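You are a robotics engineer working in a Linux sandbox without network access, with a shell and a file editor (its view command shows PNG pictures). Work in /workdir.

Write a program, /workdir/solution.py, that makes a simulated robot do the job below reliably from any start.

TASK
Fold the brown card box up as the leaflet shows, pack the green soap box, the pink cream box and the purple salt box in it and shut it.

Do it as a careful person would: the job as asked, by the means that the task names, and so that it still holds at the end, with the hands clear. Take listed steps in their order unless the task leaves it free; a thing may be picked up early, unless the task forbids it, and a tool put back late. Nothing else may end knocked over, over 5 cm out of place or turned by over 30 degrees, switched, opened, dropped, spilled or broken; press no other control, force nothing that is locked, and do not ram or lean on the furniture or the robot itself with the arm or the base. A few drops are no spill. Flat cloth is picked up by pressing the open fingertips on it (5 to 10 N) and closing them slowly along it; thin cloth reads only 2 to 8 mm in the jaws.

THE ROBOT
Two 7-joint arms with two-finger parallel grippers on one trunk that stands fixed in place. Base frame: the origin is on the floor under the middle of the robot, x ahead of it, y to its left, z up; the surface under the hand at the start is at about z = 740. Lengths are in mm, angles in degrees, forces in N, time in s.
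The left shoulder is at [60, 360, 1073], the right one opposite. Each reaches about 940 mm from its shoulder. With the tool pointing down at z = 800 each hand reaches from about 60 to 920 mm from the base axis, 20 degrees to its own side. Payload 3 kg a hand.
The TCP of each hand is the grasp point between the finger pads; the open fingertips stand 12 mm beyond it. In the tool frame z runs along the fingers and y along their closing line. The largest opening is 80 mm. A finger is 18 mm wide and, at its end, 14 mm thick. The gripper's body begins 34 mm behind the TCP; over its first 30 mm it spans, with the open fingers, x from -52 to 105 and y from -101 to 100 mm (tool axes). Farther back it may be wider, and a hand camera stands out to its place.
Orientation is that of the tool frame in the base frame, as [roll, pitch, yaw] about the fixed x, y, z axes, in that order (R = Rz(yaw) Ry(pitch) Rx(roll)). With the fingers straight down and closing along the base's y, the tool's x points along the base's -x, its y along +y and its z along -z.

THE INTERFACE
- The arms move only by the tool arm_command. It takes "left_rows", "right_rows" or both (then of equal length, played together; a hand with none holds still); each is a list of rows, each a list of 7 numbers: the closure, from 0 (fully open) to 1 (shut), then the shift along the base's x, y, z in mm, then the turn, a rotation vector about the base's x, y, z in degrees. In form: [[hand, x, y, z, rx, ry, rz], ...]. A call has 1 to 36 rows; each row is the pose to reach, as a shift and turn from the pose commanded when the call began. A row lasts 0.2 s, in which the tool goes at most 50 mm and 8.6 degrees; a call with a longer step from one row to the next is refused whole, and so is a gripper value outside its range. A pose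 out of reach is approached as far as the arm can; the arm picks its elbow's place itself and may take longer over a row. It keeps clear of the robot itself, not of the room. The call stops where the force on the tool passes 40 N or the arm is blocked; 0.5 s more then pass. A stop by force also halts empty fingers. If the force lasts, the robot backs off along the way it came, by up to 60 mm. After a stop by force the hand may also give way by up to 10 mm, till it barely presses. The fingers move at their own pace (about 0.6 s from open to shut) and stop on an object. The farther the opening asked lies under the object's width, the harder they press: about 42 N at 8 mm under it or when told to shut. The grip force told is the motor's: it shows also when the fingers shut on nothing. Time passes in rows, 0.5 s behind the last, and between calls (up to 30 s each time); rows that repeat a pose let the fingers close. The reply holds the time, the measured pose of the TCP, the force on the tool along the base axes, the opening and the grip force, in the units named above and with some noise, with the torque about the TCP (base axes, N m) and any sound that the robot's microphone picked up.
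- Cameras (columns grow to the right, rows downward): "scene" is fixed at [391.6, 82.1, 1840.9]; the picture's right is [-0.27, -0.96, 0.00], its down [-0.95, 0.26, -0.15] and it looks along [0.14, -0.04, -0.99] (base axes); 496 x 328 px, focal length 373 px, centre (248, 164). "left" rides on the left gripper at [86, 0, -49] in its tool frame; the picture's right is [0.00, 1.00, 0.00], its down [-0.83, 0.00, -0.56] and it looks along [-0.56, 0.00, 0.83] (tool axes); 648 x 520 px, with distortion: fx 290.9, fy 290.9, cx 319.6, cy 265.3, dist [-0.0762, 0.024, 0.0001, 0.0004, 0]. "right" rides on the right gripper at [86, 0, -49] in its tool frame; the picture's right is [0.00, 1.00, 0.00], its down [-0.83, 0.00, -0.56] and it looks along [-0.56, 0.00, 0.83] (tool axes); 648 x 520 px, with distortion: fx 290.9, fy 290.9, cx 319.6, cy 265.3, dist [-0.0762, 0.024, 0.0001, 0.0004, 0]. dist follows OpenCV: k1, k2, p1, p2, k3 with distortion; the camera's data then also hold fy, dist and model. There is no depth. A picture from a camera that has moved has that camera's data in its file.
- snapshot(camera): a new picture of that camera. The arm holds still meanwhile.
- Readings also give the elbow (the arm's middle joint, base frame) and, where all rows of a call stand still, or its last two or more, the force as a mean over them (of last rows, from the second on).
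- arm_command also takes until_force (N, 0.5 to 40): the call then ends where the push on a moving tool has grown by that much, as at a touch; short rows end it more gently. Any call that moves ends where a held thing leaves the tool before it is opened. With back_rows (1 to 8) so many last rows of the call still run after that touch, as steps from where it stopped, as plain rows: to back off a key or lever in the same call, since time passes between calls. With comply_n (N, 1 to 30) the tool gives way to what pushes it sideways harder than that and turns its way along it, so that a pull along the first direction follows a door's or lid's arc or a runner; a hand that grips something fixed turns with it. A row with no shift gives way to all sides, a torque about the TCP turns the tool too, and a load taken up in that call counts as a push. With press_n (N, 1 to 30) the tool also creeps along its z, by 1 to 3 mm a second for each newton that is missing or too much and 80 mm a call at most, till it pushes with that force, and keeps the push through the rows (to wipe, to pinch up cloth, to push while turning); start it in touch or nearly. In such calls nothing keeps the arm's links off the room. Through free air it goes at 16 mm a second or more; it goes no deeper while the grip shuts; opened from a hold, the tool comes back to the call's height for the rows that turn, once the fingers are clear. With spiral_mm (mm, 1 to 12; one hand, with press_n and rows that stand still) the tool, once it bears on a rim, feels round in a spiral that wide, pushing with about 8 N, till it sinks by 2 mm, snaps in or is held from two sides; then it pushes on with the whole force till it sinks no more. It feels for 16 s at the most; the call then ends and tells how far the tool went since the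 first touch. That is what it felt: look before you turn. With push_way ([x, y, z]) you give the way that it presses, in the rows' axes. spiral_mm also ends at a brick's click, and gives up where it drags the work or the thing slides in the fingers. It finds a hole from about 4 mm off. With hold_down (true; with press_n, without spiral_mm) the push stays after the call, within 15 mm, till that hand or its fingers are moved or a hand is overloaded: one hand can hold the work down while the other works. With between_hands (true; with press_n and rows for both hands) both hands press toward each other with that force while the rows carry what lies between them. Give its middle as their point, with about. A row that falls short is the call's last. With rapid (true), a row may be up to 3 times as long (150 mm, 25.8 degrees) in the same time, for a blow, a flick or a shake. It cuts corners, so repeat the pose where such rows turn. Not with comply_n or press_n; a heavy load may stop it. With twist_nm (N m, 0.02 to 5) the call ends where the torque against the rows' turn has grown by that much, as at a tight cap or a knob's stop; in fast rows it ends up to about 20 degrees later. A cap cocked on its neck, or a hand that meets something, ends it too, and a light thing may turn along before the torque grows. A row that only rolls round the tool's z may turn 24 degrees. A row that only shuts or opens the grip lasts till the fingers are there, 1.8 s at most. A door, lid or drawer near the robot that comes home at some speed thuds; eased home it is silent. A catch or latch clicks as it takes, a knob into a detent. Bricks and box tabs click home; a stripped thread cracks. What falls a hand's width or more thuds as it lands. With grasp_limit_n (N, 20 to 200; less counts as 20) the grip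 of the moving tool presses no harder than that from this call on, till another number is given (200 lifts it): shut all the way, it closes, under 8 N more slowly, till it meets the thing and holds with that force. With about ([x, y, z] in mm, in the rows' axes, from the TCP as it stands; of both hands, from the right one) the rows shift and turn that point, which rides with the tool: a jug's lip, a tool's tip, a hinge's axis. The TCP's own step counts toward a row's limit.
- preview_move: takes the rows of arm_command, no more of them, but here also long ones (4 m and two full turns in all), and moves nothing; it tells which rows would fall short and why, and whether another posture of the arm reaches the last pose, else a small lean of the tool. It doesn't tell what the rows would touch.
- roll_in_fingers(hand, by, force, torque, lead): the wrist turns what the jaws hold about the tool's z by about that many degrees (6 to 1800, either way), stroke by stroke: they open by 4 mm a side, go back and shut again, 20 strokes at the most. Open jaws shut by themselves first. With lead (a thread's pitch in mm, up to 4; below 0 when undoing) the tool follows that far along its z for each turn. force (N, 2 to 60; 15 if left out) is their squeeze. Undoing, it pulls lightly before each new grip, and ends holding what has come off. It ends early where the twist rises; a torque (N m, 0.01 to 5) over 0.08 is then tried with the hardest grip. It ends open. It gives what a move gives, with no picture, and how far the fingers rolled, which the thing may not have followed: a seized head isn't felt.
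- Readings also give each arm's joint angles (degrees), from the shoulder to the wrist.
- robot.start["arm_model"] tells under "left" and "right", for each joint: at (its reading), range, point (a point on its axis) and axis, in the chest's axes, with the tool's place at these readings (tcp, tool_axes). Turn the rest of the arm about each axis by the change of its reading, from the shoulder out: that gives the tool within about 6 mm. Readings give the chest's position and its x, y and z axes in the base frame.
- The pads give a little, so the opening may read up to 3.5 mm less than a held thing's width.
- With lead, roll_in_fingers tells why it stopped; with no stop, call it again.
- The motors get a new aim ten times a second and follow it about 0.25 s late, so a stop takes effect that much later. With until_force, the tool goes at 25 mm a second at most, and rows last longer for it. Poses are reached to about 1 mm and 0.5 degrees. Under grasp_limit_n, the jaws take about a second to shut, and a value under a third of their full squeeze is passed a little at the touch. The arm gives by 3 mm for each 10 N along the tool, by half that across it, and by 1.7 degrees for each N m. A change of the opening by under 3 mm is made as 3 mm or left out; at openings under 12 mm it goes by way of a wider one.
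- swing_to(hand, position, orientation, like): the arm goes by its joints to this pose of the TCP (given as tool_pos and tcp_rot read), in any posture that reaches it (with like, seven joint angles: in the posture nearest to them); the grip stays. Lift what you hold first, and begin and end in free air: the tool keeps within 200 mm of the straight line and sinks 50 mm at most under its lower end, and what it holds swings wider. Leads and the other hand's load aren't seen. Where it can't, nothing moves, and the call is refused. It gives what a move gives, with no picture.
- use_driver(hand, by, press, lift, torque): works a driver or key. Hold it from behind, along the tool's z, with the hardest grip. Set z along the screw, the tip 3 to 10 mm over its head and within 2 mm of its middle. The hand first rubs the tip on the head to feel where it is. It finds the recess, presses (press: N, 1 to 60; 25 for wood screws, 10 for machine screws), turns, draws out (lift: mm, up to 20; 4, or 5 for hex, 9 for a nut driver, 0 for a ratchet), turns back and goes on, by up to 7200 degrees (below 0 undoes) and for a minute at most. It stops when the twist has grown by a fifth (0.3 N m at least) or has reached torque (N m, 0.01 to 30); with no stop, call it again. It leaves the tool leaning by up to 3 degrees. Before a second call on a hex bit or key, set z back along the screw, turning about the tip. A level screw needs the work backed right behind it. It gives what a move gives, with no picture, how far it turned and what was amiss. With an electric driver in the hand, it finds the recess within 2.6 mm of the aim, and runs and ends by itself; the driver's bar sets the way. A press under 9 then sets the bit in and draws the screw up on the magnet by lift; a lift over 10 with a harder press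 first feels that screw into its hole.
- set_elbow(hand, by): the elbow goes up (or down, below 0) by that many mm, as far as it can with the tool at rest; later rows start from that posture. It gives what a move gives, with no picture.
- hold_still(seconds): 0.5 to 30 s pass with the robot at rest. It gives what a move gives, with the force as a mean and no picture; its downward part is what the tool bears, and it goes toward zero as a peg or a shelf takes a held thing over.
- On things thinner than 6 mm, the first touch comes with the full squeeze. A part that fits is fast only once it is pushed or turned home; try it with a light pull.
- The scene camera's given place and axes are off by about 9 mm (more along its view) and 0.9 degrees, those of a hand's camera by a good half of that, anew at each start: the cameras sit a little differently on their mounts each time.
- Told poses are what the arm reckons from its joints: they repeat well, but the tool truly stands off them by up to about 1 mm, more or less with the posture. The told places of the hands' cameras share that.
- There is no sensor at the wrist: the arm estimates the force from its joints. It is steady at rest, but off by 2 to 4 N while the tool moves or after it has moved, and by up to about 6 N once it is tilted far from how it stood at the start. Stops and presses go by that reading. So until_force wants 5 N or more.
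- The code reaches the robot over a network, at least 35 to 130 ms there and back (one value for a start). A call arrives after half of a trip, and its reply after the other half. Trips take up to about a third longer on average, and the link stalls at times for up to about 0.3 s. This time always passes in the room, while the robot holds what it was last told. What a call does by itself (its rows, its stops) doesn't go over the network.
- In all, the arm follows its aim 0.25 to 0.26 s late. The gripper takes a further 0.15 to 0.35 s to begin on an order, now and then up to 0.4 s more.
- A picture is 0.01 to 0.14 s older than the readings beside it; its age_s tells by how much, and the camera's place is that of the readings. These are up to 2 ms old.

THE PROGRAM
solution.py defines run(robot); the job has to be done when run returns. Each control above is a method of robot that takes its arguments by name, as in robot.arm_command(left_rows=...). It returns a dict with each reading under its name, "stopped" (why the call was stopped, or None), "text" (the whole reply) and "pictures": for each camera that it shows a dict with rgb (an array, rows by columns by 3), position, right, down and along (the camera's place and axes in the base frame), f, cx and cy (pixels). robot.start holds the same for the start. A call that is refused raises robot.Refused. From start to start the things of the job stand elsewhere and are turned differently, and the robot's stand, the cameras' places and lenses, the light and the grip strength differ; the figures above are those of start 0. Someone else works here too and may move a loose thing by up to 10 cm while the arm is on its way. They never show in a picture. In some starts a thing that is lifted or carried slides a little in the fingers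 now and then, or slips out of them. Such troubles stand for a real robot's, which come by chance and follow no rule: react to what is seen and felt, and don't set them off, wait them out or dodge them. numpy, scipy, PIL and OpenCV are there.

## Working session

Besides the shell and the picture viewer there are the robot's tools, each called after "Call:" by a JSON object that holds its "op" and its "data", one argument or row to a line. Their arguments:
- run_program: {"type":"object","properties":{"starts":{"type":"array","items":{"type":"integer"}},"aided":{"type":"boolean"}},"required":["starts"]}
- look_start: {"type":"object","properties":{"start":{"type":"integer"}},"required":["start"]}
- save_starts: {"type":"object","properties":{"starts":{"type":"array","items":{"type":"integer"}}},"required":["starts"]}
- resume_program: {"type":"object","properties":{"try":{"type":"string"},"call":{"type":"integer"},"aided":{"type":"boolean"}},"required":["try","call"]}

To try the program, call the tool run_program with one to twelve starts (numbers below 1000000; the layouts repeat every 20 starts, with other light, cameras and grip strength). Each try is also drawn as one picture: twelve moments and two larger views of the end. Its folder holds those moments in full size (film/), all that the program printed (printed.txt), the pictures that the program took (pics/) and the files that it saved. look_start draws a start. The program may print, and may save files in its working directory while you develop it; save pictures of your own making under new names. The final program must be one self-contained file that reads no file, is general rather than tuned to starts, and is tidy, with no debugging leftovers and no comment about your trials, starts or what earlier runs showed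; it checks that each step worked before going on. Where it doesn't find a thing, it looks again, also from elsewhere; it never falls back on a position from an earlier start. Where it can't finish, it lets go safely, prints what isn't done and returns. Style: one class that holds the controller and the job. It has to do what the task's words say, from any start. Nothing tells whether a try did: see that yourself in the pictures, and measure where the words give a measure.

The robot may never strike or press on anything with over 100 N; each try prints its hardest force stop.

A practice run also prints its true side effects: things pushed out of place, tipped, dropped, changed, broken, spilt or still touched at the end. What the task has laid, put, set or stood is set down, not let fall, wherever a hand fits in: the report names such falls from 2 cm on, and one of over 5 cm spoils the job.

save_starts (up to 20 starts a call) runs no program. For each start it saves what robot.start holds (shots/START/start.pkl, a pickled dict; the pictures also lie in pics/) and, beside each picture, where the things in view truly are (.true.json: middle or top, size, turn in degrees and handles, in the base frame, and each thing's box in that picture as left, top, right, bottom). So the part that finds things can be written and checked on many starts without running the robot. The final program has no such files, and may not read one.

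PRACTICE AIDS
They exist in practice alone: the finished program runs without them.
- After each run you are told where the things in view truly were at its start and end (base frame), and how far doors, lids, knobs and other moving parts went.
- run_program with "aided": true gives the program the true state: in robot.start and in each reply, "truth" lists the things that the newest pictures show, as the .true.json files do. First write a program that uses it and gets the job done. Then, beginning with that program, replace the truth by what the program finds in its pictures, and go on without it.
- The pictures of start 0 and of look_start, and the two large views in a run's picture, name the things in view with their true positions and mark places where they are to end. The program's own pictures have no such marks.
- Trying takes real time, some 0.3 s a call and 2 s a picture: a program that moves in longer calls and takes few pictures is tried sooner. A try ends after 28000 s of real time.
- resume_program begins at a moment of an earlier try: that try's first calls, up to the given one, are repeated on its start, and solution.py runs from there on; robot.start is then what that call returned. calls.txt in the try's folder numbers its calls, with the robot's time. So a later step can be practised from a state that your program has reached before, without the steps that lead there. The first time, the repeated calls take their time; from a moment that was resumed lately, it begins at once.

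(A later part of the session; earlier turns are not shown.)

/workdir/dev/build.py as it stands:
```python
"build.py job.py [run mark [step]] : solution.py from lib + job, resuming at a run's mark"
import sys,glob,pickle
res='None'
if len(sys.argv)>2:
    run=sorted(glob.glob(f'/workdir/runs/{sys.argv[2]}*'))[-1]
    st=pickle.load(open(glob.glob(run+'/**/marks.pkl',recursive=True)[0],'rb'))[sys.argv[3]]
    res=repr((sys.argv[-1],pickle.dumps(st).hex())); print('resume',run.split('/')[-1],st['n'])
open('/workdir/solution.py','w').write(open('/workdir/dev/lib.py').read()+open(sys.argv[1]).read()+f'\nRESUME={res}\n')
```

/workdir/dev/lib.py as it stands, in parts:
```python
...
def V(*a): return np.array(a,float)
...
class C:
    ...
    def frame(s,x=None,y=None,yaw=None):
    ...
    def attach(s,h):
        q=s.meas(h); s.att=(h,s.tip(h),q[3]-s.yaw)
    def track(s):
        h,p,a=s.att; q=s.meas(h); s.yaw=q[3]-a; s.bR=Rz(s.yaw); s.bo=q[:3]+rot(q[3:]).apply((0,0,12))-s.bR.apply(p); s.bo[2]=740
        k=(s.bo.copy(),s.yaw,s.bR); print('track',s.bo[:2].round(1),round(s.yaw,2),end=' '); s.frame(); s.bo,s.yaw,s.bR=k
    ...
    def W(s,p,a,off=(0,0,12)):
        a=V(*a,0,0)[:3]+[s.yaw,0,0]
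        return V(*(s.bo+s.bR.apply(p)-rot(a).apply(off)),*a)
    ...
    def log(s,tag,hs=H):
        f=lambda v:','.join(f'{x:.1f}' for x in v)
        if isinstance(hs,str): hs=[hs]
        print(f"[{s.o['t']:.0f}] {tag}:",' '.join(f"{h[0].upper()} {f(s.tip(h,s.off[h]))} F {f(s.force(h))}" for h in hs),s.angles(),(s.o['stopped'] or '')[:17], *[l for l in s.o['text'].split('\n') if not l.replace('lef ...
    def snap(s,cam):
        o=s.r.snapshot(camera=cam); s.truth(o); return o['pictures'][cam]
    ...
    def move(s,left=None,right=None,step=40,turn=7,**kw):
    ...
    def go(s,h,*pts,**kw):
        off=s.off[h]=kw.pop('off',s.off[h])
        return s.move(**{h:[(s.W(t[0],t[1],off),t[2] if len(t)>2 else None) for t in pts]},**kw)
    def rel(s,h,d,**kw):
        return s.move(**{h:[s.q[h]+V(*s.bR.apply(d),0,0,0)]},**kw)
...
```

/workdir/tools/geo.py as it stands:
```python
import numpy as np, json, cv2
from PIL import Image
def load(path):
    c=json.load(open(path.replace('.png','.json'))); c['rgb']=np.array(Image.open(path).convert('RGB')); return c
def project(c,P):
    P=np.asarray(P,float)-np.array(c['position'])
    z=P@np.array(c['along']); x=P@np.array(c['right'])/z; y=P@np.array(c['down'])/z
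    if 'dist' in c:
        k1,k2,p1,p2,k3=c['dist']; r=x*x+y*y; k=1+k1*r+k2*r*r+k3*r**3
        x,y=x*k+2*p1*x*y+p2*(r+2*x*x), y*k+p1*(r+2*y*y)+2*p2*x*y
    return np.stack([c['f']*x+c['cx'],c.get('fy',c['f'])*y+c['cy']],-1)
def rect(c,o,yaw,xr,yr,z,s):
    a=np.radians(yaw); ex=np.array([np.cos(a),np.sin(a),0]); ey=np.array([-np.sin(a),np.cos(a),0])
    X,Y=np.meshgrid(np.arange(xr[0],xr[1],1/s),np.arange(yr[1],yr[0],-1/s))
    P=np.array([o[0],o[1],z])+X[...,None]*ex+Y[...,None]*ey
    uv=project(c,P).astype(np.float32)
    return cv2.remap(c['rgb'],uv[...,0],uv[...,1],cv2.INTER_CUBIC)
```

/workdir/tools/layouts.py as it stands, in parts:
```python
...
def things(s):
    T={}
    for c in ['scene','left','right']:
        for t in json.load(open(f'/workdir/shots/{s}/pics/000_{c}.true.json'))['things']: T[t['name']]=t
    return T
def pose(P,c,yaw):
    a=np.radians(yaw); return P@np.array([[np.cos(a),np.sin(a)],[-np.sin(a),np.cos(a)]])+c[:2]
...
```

View /workdir/view/a.png

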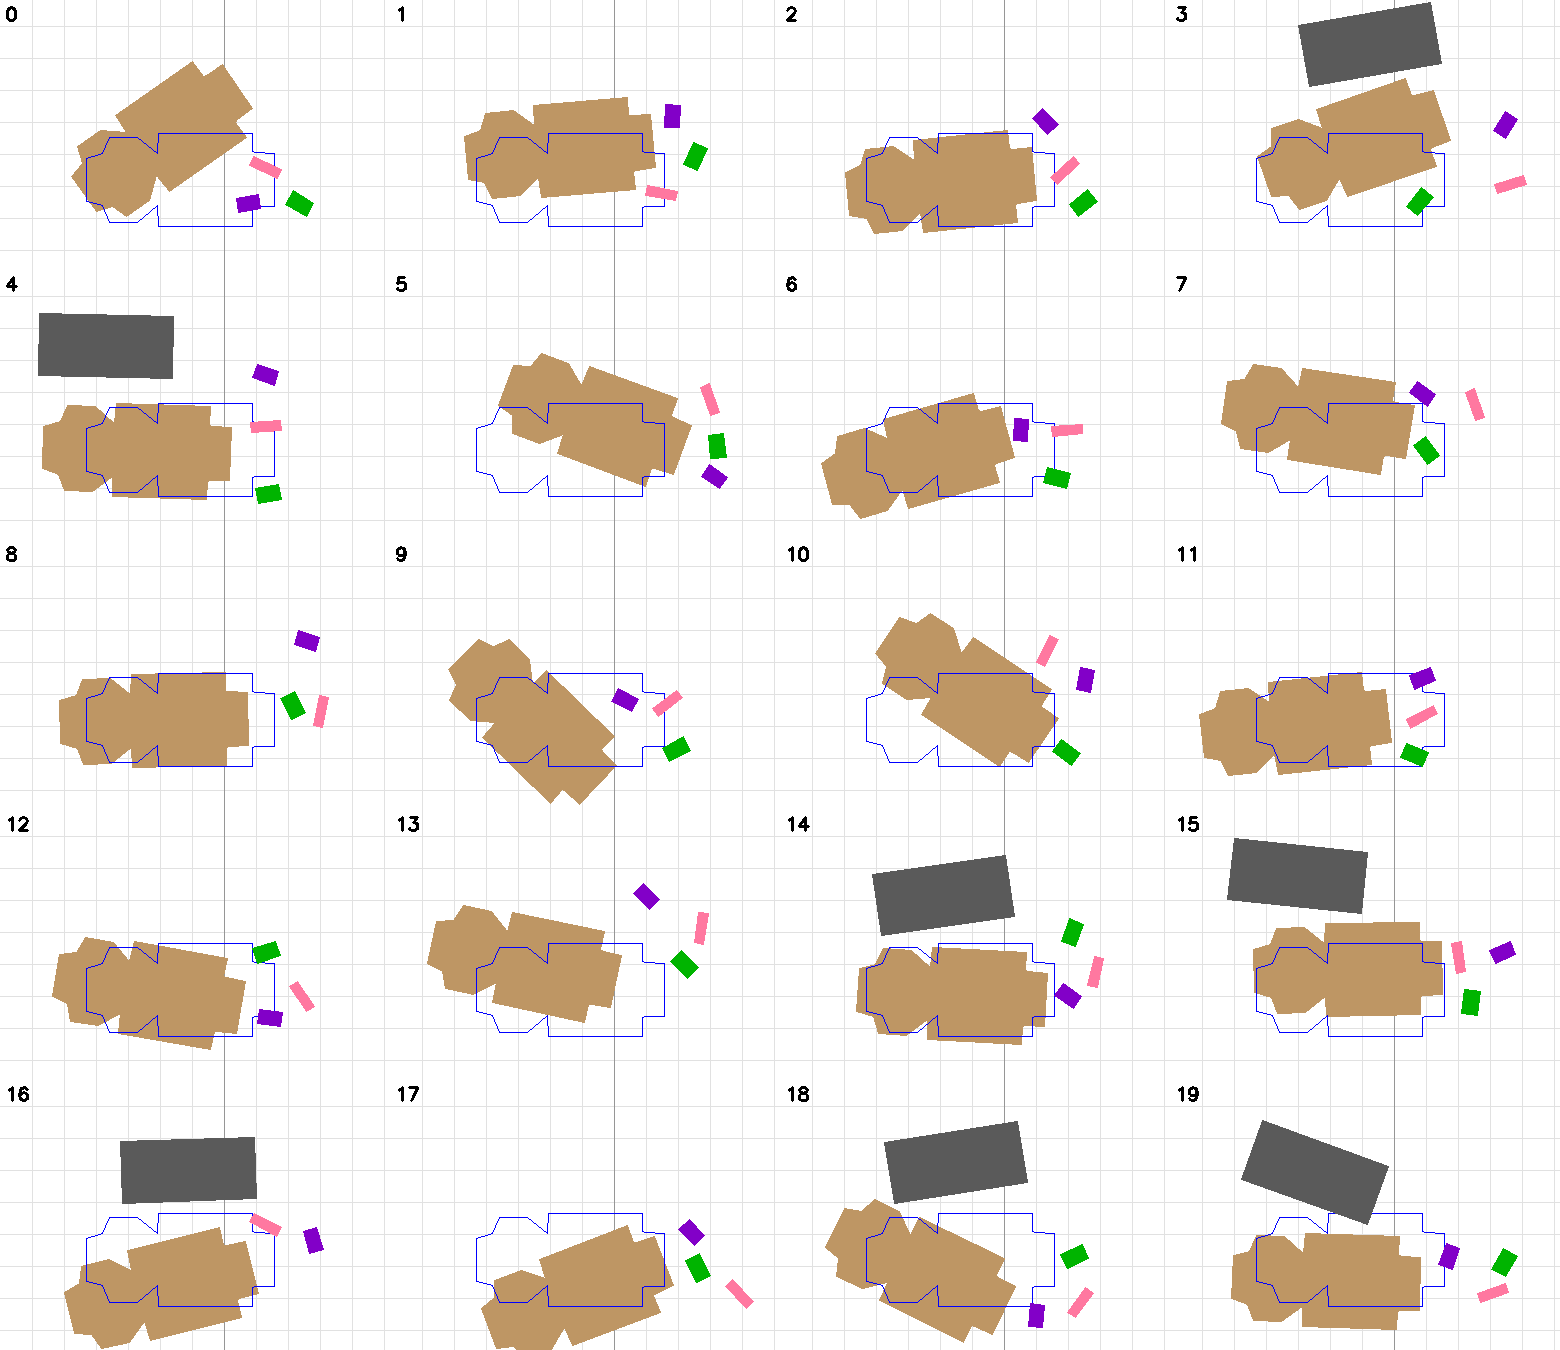

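```bash
cd /workdir; cat > tools/colors.py <<'E'
import sys; sys.path.insert(0,'/workdir/tools')
from geo import *; from layouts import things,pose,OUT
def feat(rgb):
    L=np.log(cv2.GaussianBlur(rgb.astype(np.float32),(0,0),1.0)+4)
    return np.dstack([L[...,0]-L[...,2],L[...,1]-(L[...,0]+L[...,2])/2,L.mean(2)])
for s in range(20):
    T=things(s)
    for cam in ('left','right','scene'):
        c=load(f'/workdir/shots/{s}/pics/000_{cam}.png'); F=feat(c['rgb']); m=F[...,0]<-0.25
        tb=np.median(F[m],0); out=f'{s:2d} {cam:5s} table {tb.round(2)} sd {F[m].std(0).round(2)}'
        for n in ('brown card box','green soap box','pink cream box','purple salt box'):
            if n not in T: continue
            t=T[n]; g=np.array([(a,b) for a in np.linspace(-.35,.35,12) for b in np.linspace(-.35,.35,12)])*(t['size'][:2] if 'brown' not in n else [250,250])
            P=np.c_[pose(g,np.array(t['centre']),t['yaw']),np.full(len(g),762 if 'brown' not in n else 743)]
            uv=project(c,P).round().astype(int); ok=(uv[:,0]>=0)&(uv[:,0]<F.shape[1])&(uv[:,1]>=0)&(uv[:,1]<F.shape[0])&((P-c['position'])@c['along']>100)
            if ok.mean()>0.9: out+=f' {n[:3]} {(np.median(F[uv[ok,1],uv[ok,0]],0)-tb).round(2)}'
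        if cam!='scene' : print(out)
E
python3 tools/colors.py; python3 - <<'E'
from PIL import Image, ImageDraw
import glob
o=Image.new('RGB',(486*4,390*3))
for k,i in enumerate((0,4,10,14,18,19)):
  for j,c in enumerate(('left','right')):
    im=Image.open(f'/workdir/shots/{i}/pics/000_{c}.png').convert('RGB').rotate(180).resize((486,390)); ImageDraw.Draw(im).text((4,4),f'{i} {c}',fill=(255,255,0)); n=2*k+j; o.paste(im,(486*(n%4),390*(n//4)))
o.save('/workdir/view/a.png')
E
```

```text
 0 left  table [-0.32 -0.    4.66] sd [0.02 0.01 0.12] bro [0.76 0.04 0.11]
 0 right table [-0.45  0.01  4.72] sd [0.04 0.03 0.15] bro [0.76 0.04 0.09] gre [0.35 0.14 0.44] pin [ 0.58 -0.17  0.35] pur [ 0.16 -0.18  0.39]
 1 left  table [-0.35  0.    4.78] sd [0.03 0.02 0.18] bro [0.74 0.04 0.22] pur [ 0.16 -0.17  0.44]
 1 right table [-0.36  0.01  4.6 ] sd [0.03 0.02 0.21] gre [0.33 0.14 0.51] pin [ 0.55 -0.16  0.53] pur [ 0.14 -0.19  0.41]
 2 left  table [-0.36 -0.    4.67] sd [0.03 0.02 0.13] bro [0.75 0.04 0.24] pur [ 0.15 -0.18  0.4 ]
 2 right table [-0.36 -0.01  4.58] sd [0.02 0.02 0.14] pin [ 0.58 -0.18  0.39] pur [ 0.17 -0.18  0.43]
 3 left  table [-0.31 -0.01  4.66] sd [0.02 0.   0.12] bro [0.74 0.05 0.21]
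 3 right table [-0.32 -0.    4.75] sd [0.02 0.02 0.14] bro [0.75 0.05 0.14] gre [0.32 0.15 0.44] pin [ 0.58 -0.18  0.29] pur [ 0.16 -0.19  0.25]
 4 left  table [-0.29  0.    4.76] sd [0.02 0.02 0.12] bro [0.75 0.04 0.21] pur [ 0.18 -0.17  0.3 ]
 4 right table [-0.31 -0.01  4.69] sd [0.02 0.01 0.12] pin [ 0.54 -0.14  0.3 ] pur [ 0.16 -0.19  0.3 ]
 5 left  table [-0.38  0.01  4.69] sd [0.03 0.02 0.14] bro [ 0.78  0.04 -0.01] gre [0.35 0.15 0.28] pin [ 0.61 -0.17  0.15] pur [ 0.15 -0.19  0.4 ]
 5 right table [-0.34  0.02  4.64] sd [0.03 0.02 0.16] bro [0.77 0.04 0.05] gre [0.35 0.14 0.34] pin [ 0.6  -0.16  0.17] pur [ 0.15 -0.19  0.43]
 6 left  table [-0.3   0.01  4.72] sd [0.02 0.01 0.15] bro [0.75 0.04 0.21] pur [ 0.14 -0.16  0.38]
 6 right table [-0.35  0.02  4.81] sd [0.02 0.02 0.16] pin [ 0.58 -0.18  0.32] pur [ 0.14 -0.2   0.35]
 7 left  table [-0.32 -0.02  4.77] sd [0.03 0.02 0.12] bro [0.77 0.04 0.06] gre [0.31 0.16 0.39] pin [ 0.55 -0.17  0.2 ] pur [ 0.17 -0.16  0.34]
 7 right table [-0.36 -0.    4.85] sd [0.03 0.02 0.15] gre [0.34 0.14 0.45] pin [ 0.56 -0.16  0.33] pur [ 0.13 -0.2   0.26]
 8 left  table [-0.41 -0.    4.37] sd [0.03 0.02 0.17] bro [0.76 0.04 0.3 ] pur [ 0.21 -0.15  0.04]
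 8 right table [-0.34 -0.01  4.55] sd [0.03 0.02 0.18] gre [0.33 0.14 0.53] pin [ 0.57 -0.17  0.41] pur [ 0.18 -0.17  0.04]
 9 left  table [-0.33  0.02  4.63] sd [0.02 0.01 0.13]
 9 right table [-0.41  0.01  4.65] sd [0.03 0.03 0.16] pin [ 0.58 -0.17  0.4 ] pur [ 0.16 -0.18  0.39]
10 left  table [-0.4  -0.01  4.8 ] sd [0.03 0.02 0.14] bro [0.74 0.04 0.15] pin [ 0.54 -0.14  0.21]
10 right table [-0.46 -0.01  4.76] sd [0.03 0.03 0.17] gre [0.35 0.14 0.5 ] pin [ 0.56 -0.16  0.21] pur [ 0.16 -0.19  0.22]
11 left  table [-0.37 -0.01  4.7 ] sd [0.03 0.02 0.12] bro [0.76 0.04 0.09] pin [ 0.57 -0.18  0.39] pur [ 0.18 -0.16  0.44]
11 right table [-0.4  -0.    4.81] sd [0.03 0.02 0.16] pin [ 0.58 -0.17  0.35] pur [ 0.17 -0.17  0.34]
12 left  table [-0.42  0.    4.61] sd [0.03 0.03 0.15] bro [0.76 0.04 0.26] gre [0.34 0.15 0.44]
12 right table [-0.43 -0.01  4.7 ] sd [0.03 0.03 0.19] gre [0.34 0.14 0.41] pin [ 0.56 -0.14  0.31]
13 left  table [-0.43  0.02  4.65] sd [0.04 0.02 0.13] bro [0.77 0.04 0.07] pur [ 0.18 -0.16  0.37]
13 right table [-0.4   0.01  4.54] sd [0.03 0.02 0.19] gre [0.35 0.14 0.42] pin [ 0.62 -0.15 -0.06] pur [ 0.17 -0.18  0.4 ]
14 left  table [-0.43 -0.02  4.65] sd [0.04 0.04 0.16] gre [0.34 0.15 0.43]
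14 right table [-0.43 -0.02  4.7 ] sd [0.04 0.03 0.13] gre [0.35 0.15 0.39] pin [ 0.59 -0.17  0.34] pur [ 0.15 -0.2   0.39]
15 left  table [-0.43 -0.    4.53] sd [0.04 0.01 0.1 ] bro [0.75 0.04 0.23]
15 right table [-0.36 -0.02  4.62] sd [0.02 0.02 0.13] gre [0.34 0.15 0.45] pin [ 0.57 -0.16  0.35] pur [ 0.17 -0.17  0.37]
16 left  table [-0.4   0.02  4.49] sd [0.03 0.01 0.21]
16 right table [-0.4   0.    4.51] sd [0.03 0.03 0.14] pin [ 0.56 -0.14  0.3 ] pur [ 0.15 -0.17  0.37]
17 left  table [-0.45 -0.    4.85] sd [0.04 0.03 0.15] bro [0.72 0.04 0.29] pur [ 0.19 -0.16  0.47]
17 right table [-0.44 -0.02  4.6 ] sd [0.03 0.02 0.15] gre [0.33 0.15 0.44] pin [ 0.57 -0.16  0.4 ] pur [ 0.15 -0.18  0.4 ]
18 left  table [-0.32 -0.01  4.59] sd [0.02 0.01 0.09]
18 right table [-0.37 -0.01  4.53] sd [0.02 0.03 0.15] gre [0.33 0.15 0.43] pin [ 0.6  -0.19  0.21] pur [ 0.13 -0.21  0.24]
19 left  table [nan nan nan] sd [nan nan nan]
19 right table [-0.34  0.01  4.58] sd [0.03 0.02 0.11] gre [0.35 0.14 0.44] pin [ 0.56 -0.15  0.41] pur [ 0.17 -0.17  0.41]
numpy/_core/fromnumeric.py:3860: RuntimeWarning: Mean of empty slice.
  return _methods._mean(a, axis=axis, dtype=dtype,
numpy/_core/_methods.py:136: RuntimeWarning: invalid value encountered in divide
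  ret = um.true_divide(
numpy/_core/_methods.py:222: RuntimeWarning: Degrees of freedom <= 0 for slice
  ret = _var(a, axis=axis, dtype=dtype, out=out, ddof=ddof,
numpy/_core/_methods.py:180: RuntimeWarning: invalid value encountered in divide
  arrmean = um.true_divide(arrmean, div, out=arrmean,
numpy/_core/_methods.py:211: RuntimeWarning: invalid value encountered in divide
  ret = um.true_divide(
```

View /workdir/view/a.png

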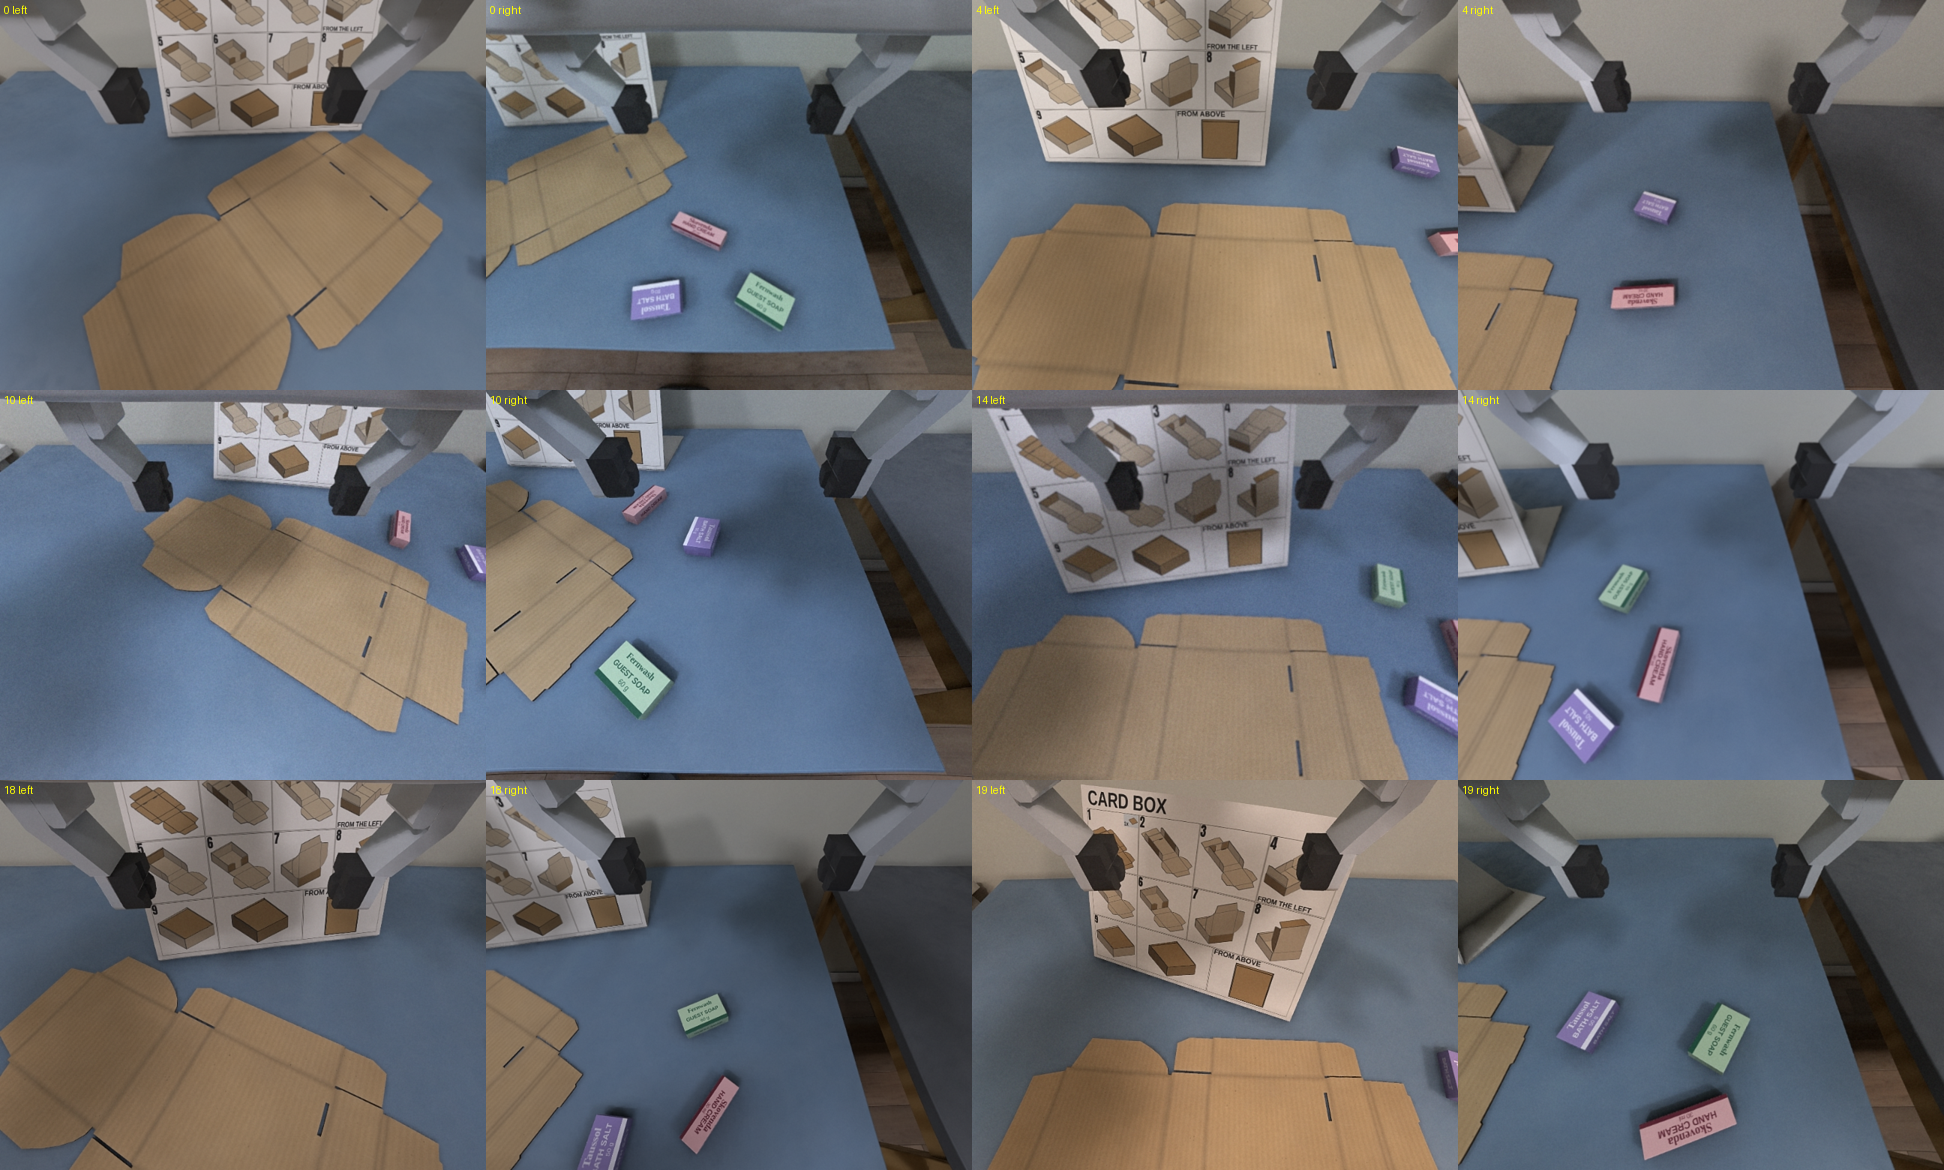

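```bash
cd /workdir; python3 - <<'E'
import pickle,numpy as np
from scipy.spatial.transform import Rotation as Rot
for i in range(20):
    s=pickle.load(open(f'/workdir/shots/{i}/start.pkl','rb')); o=f'{i}'
    for h in ('left','right'):
        R=Rot.from_euler('xyz',s[h+'_tcp_rot'],degrees=True).inv(); p=s['pictures'][h]
        o+=f" {R.apply(np.array(p['position'])-s[h+'_tool_pos']).round(0)} {R.apply(p['along']).round(2)} {p['f']:.0f} {p['dist'][0]}"
    print(o)
E
cat > dev/s1.py <<'E'
HL=(180,-8,0)
def look(c):
    c.move(left=[V(380,300,1030,180,-15,0)],right=[V(380,-170,1030,180,-15,0)]); c.snap('left'); c.snap('right'); c.frame()
    x,y=min(c.bo[0],520),c.bo[1]
    c.move(left=[V(x,y+220,1000,90,-10,0)],right=[V(x,y-200,1000,270,-10,0)]); c.snap('left'); c.snap('right'); c.log('views')
def drag(c):
    b=c.bo.copy(); tx,ty={687:(520,200),452:(385,180),466:(440,260),508:(420,240)}[min((687,452,466,508),key=lambda v:abs(v-b[0]))]
    c.move(left=[c.W((0,85,130),HL)],right=[V(420,min(b[1],ty)-260,950,270,-10,0)]); c.snap('left')
    c.go('left',((0,85,10),HL)); c.go('left',((0,85,-2),HL),step=3,until_force=6); c.log('touch','left')
    c.rel('left',(0,0,-1.5)); c.attach('left'); p,_=c.att[1:]; z=c.q['left'][2]
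    c.frame(tx,ty,0); q=c.W((0,85,0),HL); q[2]=z
    c.move(left=[q],step=20,turn=4); c.log('dragged','left'); c.snap('left'); c.snap('right'); c.track()
    c.rel('left',(0,0,-6)); c.go('right',((-110,-72,110),(270,0,0))); c.snap('right'); c.log('near')
STEPS=[look,drag]
E
python3 dev/build.py dev/s1.py
```

```text
0 [ 86.  -1. -48.] [-0.56 -0.    0.83] 291 -0.0762 [ 86.  -0. -50.] [-0.56 -0.    0.83] 291 -0.0762
1 [ 85.   1. -48.] [-0.56 -0.    0.83] 291 -0.0762 [ 86.   0. -50.] [-0.56 -0.    0.83] 291 -0.0762
2 [ 87.   1. -48.] [-0.56 -0.    0.83] 291 -0.0762 [ 86.   0. -50.] [-0.56 -0.    0.83] 291 -0.0762
3 [ 86.  -1. -48.] [-0.56 -0.    0.83] 291 -0.0762 [ 86.  -0. -50.] [-0.56  0.    0.83] 291 -0.0762
4 [ 86.   0. -48.] [-0.56  0.    0.83] 291 -0.0762 [ 86.  -0. -50.] [-0.56  0.    0.83] 291 -0.0762
5 [ 86.   1. -48.] [-0.56  0.    0.83] 291 -0.0762 [ 86.   0. -50.] [-0.56 -0.    0.83] 291 -0.0762
6 [ 86.   1. -48.] [-0.56 -0.    0.83] 291 -0.0762 [ 86.   0. -50.] [-0.56 -0.    0.83] 291 -0.0762
7 [ 85.  -1. -48.] [-0.56  0.    0.83] 291 -0.0762 [ 86.  -0. -50.] [-0.56  0.    0.83] 291 -0.0762
8 [ 85.   1. -48.] [-0.56  0.    0.83] 291 -0.0762 [ 86.   0. -50.] [-0.56 -0.    0.83] 291 -0.0762
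9 [ 86.  -1. -48.] [-0.56  0.    0.83] 291 -0.0762 [ 86.  -0. -50.] [-0.56  0.    0.83] 291 -0.0762
10 [ 87.  -0. -48.] [-0.56  0.    0.83] 291 -0.0762 [ 86.   0. -50.] [-0.56  0.    0.83] 291 -0.0762
11 [ 87.  -1. -48.] [-0.56 -0.    0.83] 291 -0.0762 [ 86.  -0. -50.] [-0.56 -0.    0.83] 291 -0.0762
12 [ 86.  -1. -48.] [-0.56  0.    0.83] 291 -0.0762 [ 86.  -0. -50.] [-0.56  0.    0.83] 291 -0.0762
13 [ 85.  -0. -48.] [-0.56  0.    0.83] 291 -0.0762 [ 86.   0. -50.] [-0.56  0.    0.83] 291 -0.0762
14 [ 86.  -1. -48.] [-0.56 -0.    0.83] 291 -0.0762 [ 86.  -0. -50.] [-0.56 -0.    0.83] 291 -0.0762
15 [ 85.   1. -48.] [-0.56 -0.    0.83] 291 -0.0762 [ 86.   0. -50.] [-0.56  0.    0.83] 291 -0.0762
16 [ 86.  -1. -48.] [-0.56  0.    0.83] 291 -0.0762 [ 86.   0. -49.] [-0.56 -0.    0.83] 291 -0.0762
17 [ 87.   0. -48.] [-0.56 -0.    0.83] 291 -0.0762 [ 86.   0. -50.] [-0.56 -0.    0.83] 291 -0.0762
18 [ 87.  -1. -48.] [-0.56 -0.    0.83] 291 -0.0762 [ 86.  -0. -50.] [-0.56 -0.    0.83] 291 -0.0762
19 [ 85.   0. -48.] [-0.56 -0.    0.83] 291 -0.0762 [ 86.   0. -50.] [-0.56 -0.    0.83] 291 -0.0762
```

Call:
{"op": "run_program", "data": {
  "starts": [0,9,11,19],
  "aided": true
}}

```text
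start 0: the program ran to its end; ended at 19 s after 16 calls; force stops 0; side effects: post box back is still touched; post box lid is still touched; picture: runs/045_start0/film.png
truly, at the start (base frame, mm): brown card box middle [687.0, 136.0, 741.0], turned 35.0 degrees; green soap box middle [445.0, -235.0, 751.0], turned -121.0 degrees; brown card box inside top [686.0, 138.0, 743.0], turned 35.0 degrees; pink cream box middle [558.0, -128.0, 751.0], turned -115.0 degrees; purple salt box middle [445.0, -75.0, 751.0], turned 100.0 degrees; brown card box back wall middle [617.0, 235.0, 741.0], turned to -0.0 degrees (shut 90.0, open 0.0); brown card box lid middle [550.0, 329.0, 741.0], turned to 0.0 degrees (shut 90.0, open 0.0); brown card box left back ear middle [525.0, 166.0, 741.0], turned to 0.0 degrees (shut 90.0, open 0.0); brown card box right back ear middle [713.0, 299.0, 741.0], turned to 0.0 degrees (shut 90.0, open 0.0); brown card box left lid wing middle [463.0, 272.0, 741.0], turned to 0.0 degrees (shut 90.0, open 0.0); brown card box right lid wing middle [634.0, 393.0, 741.0], turned to 0.0 degrees (shut 90.0, open 0.0); brown card box lid flap middle [487.0, 420.0, 741.0], turned to 0.0 degrees (shut 90.0, open 0.0); brown card box left side middle [592.0, 69.0, 741.0], turned to 0.0 degrees (shut 90.0, open 0.0); brown card box right side middle [781.0, 203.0, 741.0], turned to -0.0 degrees (shut 90.0, open 0.0); brown card box left front ear middle [660.0, -27.0, 741.0], turned to -0.0 degrees (shut 90.0, open 0.0); brown card box front wall middle [756.0, 37.0, 741.0], turned to -0.0 degrees (shut 90.0, open 0.0)
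truly, at the end (base frame, mm): brown card box middle [643.0, 163.0, 741.0], turned 34.0 degrees; green soap box middle [445.0, -235.0, 751.0], turned -121.0 degrees; brown card box inside top [642.0, 164.0, 743.0], turned 34.0 degrees; pink cream box middle [558.0, -128.0, 751.0], turned -115.0 degrees; purple salt box middle [445.0, -75.0, 751.0], turned 100.0 degrees; brown card box back wall middle [576.0, 263.0, 741.0], turned to -0.0 degrees (shut 90.0, open 0.0); brown card box lid middle [512.0, 359.0, 741.0], turned to 0.0 degrees (shut 90.0, open 0.0); brown card box left back ear middle [481.0, 197.0, 742.0], turned to 0.1 degrees (shut 90.0, open 0.0); brown card box left lid wing middle [423.0, 304.0, 742.0], turned to 0.3 degrees (shut 90.0, open 0.0); brown card box right lid wing middle [597.0, 420.0, 742.0], turned to 0.2 degrees (shut 90.0, open 0.0); brown card box right back ear middle [674.0, 324.0, 742.0], turned to 0.2 degrees (shut 90.0, open 0.0); brown card box lid flap middle [451.0, 452.0, 742.0], turned to 0.0 degrees (shut 90.0, open 0.0); brown card box left side middle [546.0, 99.0, 742.0], turned to 0.1 degrees (shut 90.0, open 0.0); brown card box right side middle [739.0, 227.0, 742.0], turned to 0.3 degrees (shut 90.0, open 0.0); brown card box left front ear middle [612.0, 1.0, 742.0], turned to 0.0 degrees (shut 90.0, open 0.0); brown card box front wall middle [710.0, 62.0, 742.0], turned to -0.0 degrees (shut 90.0, open 0.0)
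truly, parts that move: brown card box back wall turns from 90 (shut) to 0 (open) degrees: -0 at the start, -0 to -0 on the way, -0 at the end; brown card box lid turns from 90 (shut) to 0 (open) degrees: 0 at the start, 0 to 0 on the way, 0 at the end; brown card box left back ear turns from 90 (shut) to 0 (open) degrees: 0 at the start, 0 to 0.1 on the way, 0.1 at the end; brown card box right back ear turns from 90 (shut) to 0 (open) degrees: 0 at the start, 0 to 0.2 on the way, 0.2 at the end; brown card box left lid wing turns from 90 (shut) to 0 (open) degrees: 0 at the start, 0 to 0.3 on the way, 0.3 at the end; brown card box right lid wing turns from 90 (shut) to 0 (open) degrees: 0 at the start, 0 to 0.2 on the way, 0.2 at the end; brown card box lid flap turns from 90 (shut) to 0 (open) degrees: 0 at the start, 0 to 0 on the way, 0 at the end; brown card box left side turns from 90 (shut) to 0 (open) degrees: 0 at the start, 0 to 0.1 on the way, 0.1 at the end
--- look (call 0)
frame 686.8 136.0 35.11
[5] views: L -8.4,278.2,247.8 F -1.4,0.1,1.1 R -252.6,-69.3,248.5 F -0.3,-1.6,-0.4  box=687,136,741 y35 t0 
--- drag (call 6)
[13] touch: L 0.7,84.4,4.3 F -0.5,-0.3,2.0  stopped in row 4 
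[16] dragged: L -0.3,85.8,4.3 F 1.9,-2.7,5.6  box=644,163,741 y34 t0 
track [520.  200.9] 0.41 frame 643.2 162.8 33.64
[19] !!: L -0.4,84.7,4.0 F -4.0,-2.4,20.4 R -110.7,-80.7,113.8 F -0.6,-1.2,-0.5  box=643,163,741 y34 t0  right hand out of reach, approached as far as the arm can: row 7 (row 7: the arm would meet the other arm; short by 10.0 mm and 0.0 degrees)
chest axes: [[1.0, 0.0001, 0.0004], [-0.0001, 1.0, 0.0002], [-0.0004, -0.0002, 1.0]]

start 9: the program ran to its end; ended at 17 s after 16 calls; force stops 0; side effects: post box is still touched; post box back is still touched; post box left back ear is still touched; picture: runs/045_start9/film.png
truly, at the start (base frame, mm): brown card box middle [466.0, 206.0, 741.0], turned -44.0 degrees; green soap box middle [428.0, -193.0, 751.0], turned 119.0 degrees; brown card box inside top [467.0, 208.0, 743.0], turned -44.0 degrees; pink cream box middle [571.0, -166.0, 751.0], turned -52.0 degrees; purple salt box middle [581.0, -32.0, 751.0], turned -119.0 degrees; brown card box lid middle [629.0, 377.0, 741.0], turned to 0.0 degrees (shut 90.0, open 0.0); brown card box back wall middle [549.0, 294.0, 741.0], turned to -0.0 degrees (shut 90.0, open 0.0); brown card box left lid wing middle [556.0, 452.0, 741.0], turned to 0.0 degrees (shut 90.0, open 0.0); brown card box left back ear middle [464.0, 371.0, 741.0], turned to 0.0 degrees (shut 90.0, open 0.0); brown card box right lid wing middle [707.0, 308.0, 741.0], turned to 0.0 degrees (shut 90.0, open 0.0); brown card box lid flap middle [705.0, 458.0, 741.0], turned to 0.0 degrees (shut 90.0, open 0.0); brown card box right back ear middle [631.0, 212.0, 741.0], turned to 0.0 degrees (shut 90.0, open 0.0); brown card box left side middle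 [382.0, 286.0, 741.0], turned to 0.0 degrees (shut 90.0, open 0.0); brown card box right side middle [550.0, 127.0, 741.0], turned to -0.0 degrees (shut 90.0, open 0.0); brown card box front wall middle [383.0, 119.0, 741.0], turned to -0.0 degrees (shut 90.0, open 0.0); brown card box left front ear middle [301.0, 201.0, 741.0], turned to -0.0 degrees (shut 90.0, open 0.0)
truly, at the end (base frame, mm): brown card box middle [436.0, 243.0, 741.0], turned -39.0 degrees; green soap box middle [428.0, -193.0, 751.0], turned 119.0 degrees; brown card box inside top [437.0, 244.0, 743.0], turned -39.0 degrees; pink cream box middle [571.0, -166.0, 751.0], turned -52.0 degrees; purple salt box middle [581.0, -32.0, 751.0], turned -119.0 degrees; brown card box left back ear middle [421.0, 407.0, 742.0], turned to 0.0 degrees (shut 90.0, open 0.0); brown card box back wall middle [513.0, 336.0, 741.0], turned to 0.0 degrees (shut 90.0, open 0.0); brown card box left side middle [347.0, 316.0, 742.0], turned to 0.1 degrees (shut 90.0, open 0.0); brown card box front wall middle [360.0, 149.0, 742.0], turned to 0.0 degrees (shut 90.0, open 0.0); brown card box wall top middle [339.0, 124.0, 742.0], turned to 0.0 degrees (shut 90.0, open 0.0); brown card box inner wall middle [319.0, 100.0, 742.0], turned to 0.0 degrees (shut 90.0, open 0.0); brown card box left front ear middle [272.0, 225.0, 742.0], turned to 0.0 degrees (shut 90.0, open 0.0); brown card box left lid wing middle [507.0, 495.0, 742.0], turned to 0.1 degrees (shut 90.0, open 0.0); brown card box lid middle [586.0, 426.0, 741.0], turned to -0.0 degrees (shut 90.0, open 0.0); brown card box right back ear middle [600.0, 261.0, 742.0], turned to 0.3 degrees (shut 90.0, open 0.0); brown card box right front ear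 middle [451.0, 79.0, 742.0], turned to 0.0 degrees (shut 90.0, open 0.0)
truly, parts that move: brown card box lid turns from 90 (shut) to 0 (open) degrees: 0 at the start, 0 to 0 on the way, -0 at the end; brown card box back wall turns from 90 (shut) to 0 (open) degrees: -0 at the start, -0 to -0 on the way, 0 at the end; brown card box left lid wing turns from 90 (shut) to 0 (open) degrees: 0 at the start, 0 to 0.1 on the way, 0.1 at the end; brown card box left back ear turns from 90 (shut) to 0 (open) degrees: 0 at the start, 0 to 0.1 on the way, 0 at the end; brown card box right lid wing turns from 90 (shut) to 0 (open) degrees: 0 at the start, 0 to 0.1 on the way, 0.1 at the end; brown card box lid flap turns from 90 (shut) to 0 (open) degrees: 0 at the start, 0 to 0 on the way, 0 at the end; brown card box right back ear turns from 90 (shut) to 0 (open) degrees: 0 at the start, 0 to 0.3 on the way, 0.3 at the end; brown card box left side turns from 90 (shut) to 0 (open) degrees: 0 at the start, 0 to 0.1 on the way, 0.1 at the end
--- look (call 0)
frame 466.0 206.4 -43.53
[5] views: L -152.4,160.2,248.3 F 1.6,0.4,2.2 R 139.3,-146.5,247.7 F 0.2,-0.5,1.6  box=466,206,741 y-44 t0 
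--- drag (call 6)
[10] touch: L -0.2,85.5,4.7 F 0.1,0.9,3.6  stopped in row 4 
[14] dragged: L 0.0,84.8,4.4 F 1.8,-0.1,5.5  box=436,243,741 y-39 t0 
track [439.8 259.2] -0.23 frame 436.0 243.0 -39.25
[17] !!: L -0.1,85.7,4.1 F -3.0,-0.1,23.0 R -100.8,-98.3,119.7 F 0.3,0.4,0.8   right hand out of reach, approached as far as the arm can: row 7 (row 7: the arm would meet the other arm; short by 29.0 mm and 1.0 degrees)
chest axes: [[1.0, 0.0001, 0.0004], [-0.0001, 1.0, 0.0002], [-0.0004, -0.0002, 1.0]]

start 11: the program ran to its end; ended at 17 s after 16 calls; force stops 0; side effects: post box is still touched; post box back is still touched; picture: runs/045_start11/film.png
truly, at the start (base frame, mm): brown card box middle [508.0, 233.0, 741.0], turned 6.0 degrees; green soap box middle [409.0, -63.0, 751.0], turned -112.0 degrees; brown card box inside top [507.0, 235.0, 743.0], turned 6.0 degrees; pink cream box middle [529.0, -86.0, 751.0], turned 118.0 degrees; purple salt box middle [649.0, -87.0, 751.0], turned 112.0 degrees; brown card box back wall middle [495.0, 354.0, 741.0], turned to -0.0 degrees (shut 90.0, open 0.0); brown card box left back ear middle [380.0, 338.0, 741.0], turned to 0.0 degrees (shut 90.0, open 0.0); brown card box left side middle [393.0, 221.0, 741.0], turned to 0.0 degrees (shut 90.0, open 0.0); brown card box inner wall middle [527.0, 49.0, 741.0], turned to -0.0 degrees (shut 90.0, open 0.0); brown card box wall top middle [524.0, 81.0, 741.0], turned to -0.0 degrees (shut 90.0, open 0.0); brown card box right back ear middle [610.0, 363.0, 741.0], turned to 0.0 degrees (shut 90.0, open 0.0); brown card box right side middle [623.0, 246.0, 741.0], turned to -0.0 degrees (shut 90.0, open 0.0); brown card box lid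 middle [482.0, 468.0, 741.0], turned to 0.0 degrees (shut 90.0, open 0.0); brown card box left lid wing middle [377.0, 461.0, 741.0], turned to 0.0 degrees (shut 90.0, open 0.0); brown card box front wall middle [521.0, 113.0, 741.0], turned to -0.0 degrees (shut 90.0, open 0.0); brown card box left front ear middle [405.0, 104.0, 741.0], turned to -0.0 degrees (shut 90.0, open 0.0)
truly, at the end (base frame, mm): brown card box middle [489.0, 235.0, 741.0], turned 7.0 degrees; green soap box middle [409.0, -63.0, 751.0], turned -112.0 degrees; brown card box inside top [489.0, 237.0, 743.0], turned 7.0 degrees; brown card box back wall middle [475.0, 355.0, 741.0], turned to 0.0 degrees (shut 90.0, open 0.0); brown card box left back ear middle [361.0, 338.0, 742.0], turned to 0.2 degrees (shut 90.0, open 0.0); brown card box left side middle [374.0, 222.0, 742.0], turned to 0.1 degrees (shut 90.0, open 0.0); brown card box lid middle [461.0, 470.0, 741.0], turned to 0.0 degrees (shut 90.0, open 0.0); brown card box left front ear middle [388.0, 105.0, 742.0], turned to -0.0 degrees (shut 90.0, open 0.0); brown card box left lid wing middle [357.0, 461.0, 742.0], turned to 0.1 degrees (shut 90.0, open 0.0); brown card box right back ear middle [590.0, 366.0, 742.0], turned to 0.2 degrees (shut 90.0, open 0.0); brown card box right side middle [604.0, 249.0, 742.0], turned to 0.2 degrees (shut 90.0, open 0.0); brown card box right lid wing middle [565.0, 486.0, 742.0], turned to 0.0 degrees (shut 90.0, open 0.0); brown card box front wall middle [504.0, 115.0, 742.0], turned to 0.1 degrees (shut 90.0, open 0.0); brown card box wall top middle [507.0, 83.0, 742.0], turned to 0.1 degrees (shut 90.0, open 0.0); brown card box inner wall middle [511.0, 52.0, 742.0], turned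 to 0.1 degrees (shut 90.0, open 0.0); brown card box lid flap middle [448.0, 580.0, 742.0], turned to 0.0 degrees (shut 90.0, open 0.0)
truly, parts that move: brown card box back wall turns from 90 (shut) to 0 (open) degrees: -0 at the start, -0 to -0 on the way, 0 at the end; brown card box left back ear turns from 90 (shut) to 0 (open) degrees: 0 at the start, 0 to 0.2 on the way, 0.2 at the end; brown card box left side turns from 90 (shut) to 0 (open) degrees: 0 at the start, 0 to 0.1 on the way, 0.1 at the end; brown card box inner wall turns from 90 (shut) to 0 (open) degrees: -0 at the start, -0 to 0.1 on the way, 0.1 at the end; brown card box wall top turns from 90 (shut) to 0 (open) degrees: -0 at the start, -0 to 0.1 on the way, 0.1 at the end; brown card box right back ear turns from 90 (shut) to 0 (open) degrees: 0 at the start, 0 to 0.2 on the way, 0.2 at the end; brown card box right side turns from 90 (shut) to 0 (open) degrees: -0 at the start, -0 to 0.2 on the way, 0.2 at the end; brown card box lid turns from 90 (shut) to 0 (open) degrees: 0 at the start, 0 to 0 on the way, 0 at the end
--- look (call 0)
frame 507.8 233.4 6.08
[5] views: L 24.0,220.8,247.5 F 0.6,-2.6,-0.7 R -21.1,-200.8,248.2 F -1.6,-0.3,2.1  box=508,233,741 y6 t0 
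--- drag (call 6)
[11] touch: L 0.1,85.3,5.2 F 0.1,-0.1,1.6  stopped in row 3 
[14] dragged: L -0.3,84.5,5.2 F 1.7,-2.2,5.0  box=489,235,741 y7 t0 
track [419.2 239.2] -0.22 frame 489.0 235.2 6.94
[17] !!: L 0.2,85.3,4.9 F -3.6,0.2,21.9 R -95.2,-96.6,121.4 F -0.5,-0.3,0.3   right hand out of reach, approached as far as the arm can: row 7 (row 7: the arm would meet the other arm; short by 30.0 mm and 1.0 degrees)
chest axes: [[1.0, 0.0, 0.0004], [0.0, 1.0, 0.0002], [-0.0004, -0.0002, 1.0]]

start 19: the program ran to its end; ended at 17 s after 16 calls; force stops 0; side effects: post box is still touched; post box lid is still touched; picture: runs/045_start19/film.png
truly, at the start (base frame, mm): brown card box middle [452.0, 136.0, 741.0], turned -2.0 degrees; green soap box middle [511.0, -344.0, 751.0], turned 150.0 degrees; brown card box inside top [453.0, 138.0, 743.0], turned -2.0 degrees; pink cream box middle [416.0, -308.0, 751.0], turned 109.0 degrees; purple salt box middle [530.0, -171.0, 751.0], turned -20.0 degrees; leaflet middle [791.0, 249.0, 873.0], turned -110.0 degrees; brown card box right back ear middle [573.0, 249.0, 741.0], turned to 0.0 degrees (shut 90.0, open 0.0); brown card box right side middle [568.0, 131.0, 741.0], turned to -0.0 degrees (shut 90.0, open 0.0); brown card box back wall middle [458.0, 257.0, 741.0], turned to -0.0 degrees (shut 90.0, open 0.0); brown card box right lid wing middle [567.0, 371.0, 741.0], turned to 0.0 degrees (shut 90.0, open 0.0); brown card box inner wall middle [445.0, -49.0, 741.0], turned to -0.0 degrees (shut 90.0, open 0.0); brown card box lid middle [462.0, 372.0, 741.0], turned to 0.0 degrees (shut 90.0, open 0.0); brown card box right front ear middle [563.0, 14.0, 741.0], turned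 to -0.0 degrees (shut 90.0, open 0.0); brown card box wall top middle [446.0, -17.0, 741.0], turned to -0.0 degrees (shut 90.0, open 0.0); brown card box front wall middle [447.0, 15.0, 741.0], turned to -0.0 degrees (shut 90.0, open 0.0); brown card box left back ear middle [342.0, 258.0, 741.0], turned to 0.0 degrees (shut 90.0, open 0.0)
truly, at the end (base frame, mm): brown card box middle [437.0, 147.0, 741.0], turned -2.0 degrees; green soap box middle [511.0, -344.0, 751.0], turned 150.0 degrees; brown card box inside top [437.0, 148.0, 743.0], turned -2.0 degrees; purple salt box middle [530.0, -171.0, 751.0], turned -20.0 degrees; brown card box back wall middle [440.0, 267.0, 741.0], turned to -0.0 degrees (shut 90.0, open 0.0); brown card box left back ear middle [325.0, 267.0, 742.0], turned to 0.1 degrees (shut 90.0, open 0.0); brown card box lid middle [444.0, 383.0, 741.0], turned to 0.0 degrees (shut 90.0, open 0.0); brown card box left side middle [321.0, 150.0, 742.0], turned to 0.1 degrees (shut 90.0, open 0.0); brown card box left lid wing middle [339.0, 389.0, 742.0], turned to 0.2 degrees (shut 90.0, open 0.0); brown card box left front ear middle [318.0, 32.0, 742.0], turned to 0.0 degrees (shut 90.0, open 0.0); brown card box right back ear middle [556.0, 261.0, 742.0], turned to 0.1 degrees (shut 90.0, open 0.0); brown card box right lid wing middle [548.0, 383.0, 742.0], turned to 0.0 degrees (shut 90.0, open 0.0); brown card box right side middle [552.0, 143.0, 742.0], turned to 0.0 degrees (shut 90.0, open 0.0); brown card box front wall middle [433.0, 26.0, 742.0], turned to 0.0 degrees (shut 90.0, open 0.0); brown card box wall top middle [432.0, -7.0, 742.0], turned to -0.0 degrees (shut 90.0, open 0.0); brown card box lid flap middle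 [447.0, 493.0, 742.0], turned to 0.0 degrees (shut 90.0, open 0.0)
truly, parts that move: brown card box right back ear turns from 90 (shut) to 0 (open) degrees: 0 at the start, 0 to 0.1 on the way, 0.1 at the end; brown card box right side turns from 90 (shut) to 0 (open) degrees: -0 at the start, -0 to -0 on the way, 0 at the end; brown card box back wall turns from 90 (shut) to 0 (open) degrees: -0 at the start, -0 to -0 on the way, -0 at the end; brown card box right lid wing turns from 90 (shut) to 0 (open) degrees: 0 at the start, 0 to 0 on the way, 0 at the end; brown card box inner wall turns from 90 (shut) to 0 (open) degrees: -0 at the start, -0 to -0 on the way, -0 at the end; brown card box lid turns from 90 (shut) to 0 (open) degrees: 0 at the start, 0 to 0 on the way, 0 at the end; brown card box right front ear turns from 90 (shut) to 0 (open) degrees: -0 at the start, -0 to -0 on the way, -0 at the end; brown card box wall top turns from 90 (shut) to 0 (open) degrees: -0 at the start, -0 to -0 on the way, -0 at the end
--- look (call 0)
frame 452.4 136.4 -2.18
[5] views: L -8.4,221.1,248.2 F -0.7,1.0,0.6 R 7.2,-201.6,248.4 F 0.4,-0.9,0.6  box=452,136,741 y-2 t0 
--- drag (call 6)
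[11] touch: L -0.2,84.5,4.4 F -0.3,-1.6,0.4  box=453,136,741 y-2 t0 stopped in row 4 
[14] dragged: L 0.9,84.8,4.4 F 2.3,0.0,4.6  box=437,146,741 y-2 t0 
track [385.6 180.3] -0.28 frame 436.6 146.6 -1.71
[17] !!: L -0.3,84.7,4.1 F -4.5,0.7,21.1 R -105.2,-81.5,113.5 F -0.2,-1.6,0.8  box=437,147,741 y-2 t0  right hand out of reach, approached as far as the arm can: row 8 (row 8: the arm would meet the other arm; short by 12.0 mm and 0.0 degrees)
chest axes: [[1.0, 0.0001, 0.0004], [-0.0001, 1.0, 0.0002], [-0.0004, -0.0002, 1.0]]
```

```bash
cd /workdir; ls -la --time-style=full-iso runs/04[5-9]*/printed.txt runs/04[5-9]*/calls.txt
```

```text
-rw-r--r-- 1 agent agent 314 1970-01-01 00:00:00.000000000 +0000 runs/045_start0/calls.txt
-rw-r--r-- 1 agent agent 680 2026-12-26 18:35:33.065499586 +0000 runs/045_start0/printed.txt
-rw-r--r-- 1 agent agent 314 1970-01-01 00:00:00.000000000 +0000 runs/045_start11/calls.txt
-rw-r--r-- 1 agent agent 642 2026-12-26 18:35:27.359935875 +0000 runs/045_start11/printed.txt
-rw-r--r-- 1 agent agent 313 1970-01-01 00:00:00.000000000 +0000 runs/045_start19/calls.txt
-rw-r--r-- 1 agent agent 697 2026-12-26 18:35:24.942657866 +0000 runs/045_start19/printed.txt
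-rw-r--r-- 1 agent agent 313 1970-01-01 00:00:00.000000000 +0000 runs/045_start9/calls.txt
-rw-r--r-- 1 agent agent 656 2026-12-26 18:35:28.598630141 +0000 runs/045_start9/printed.txt
```

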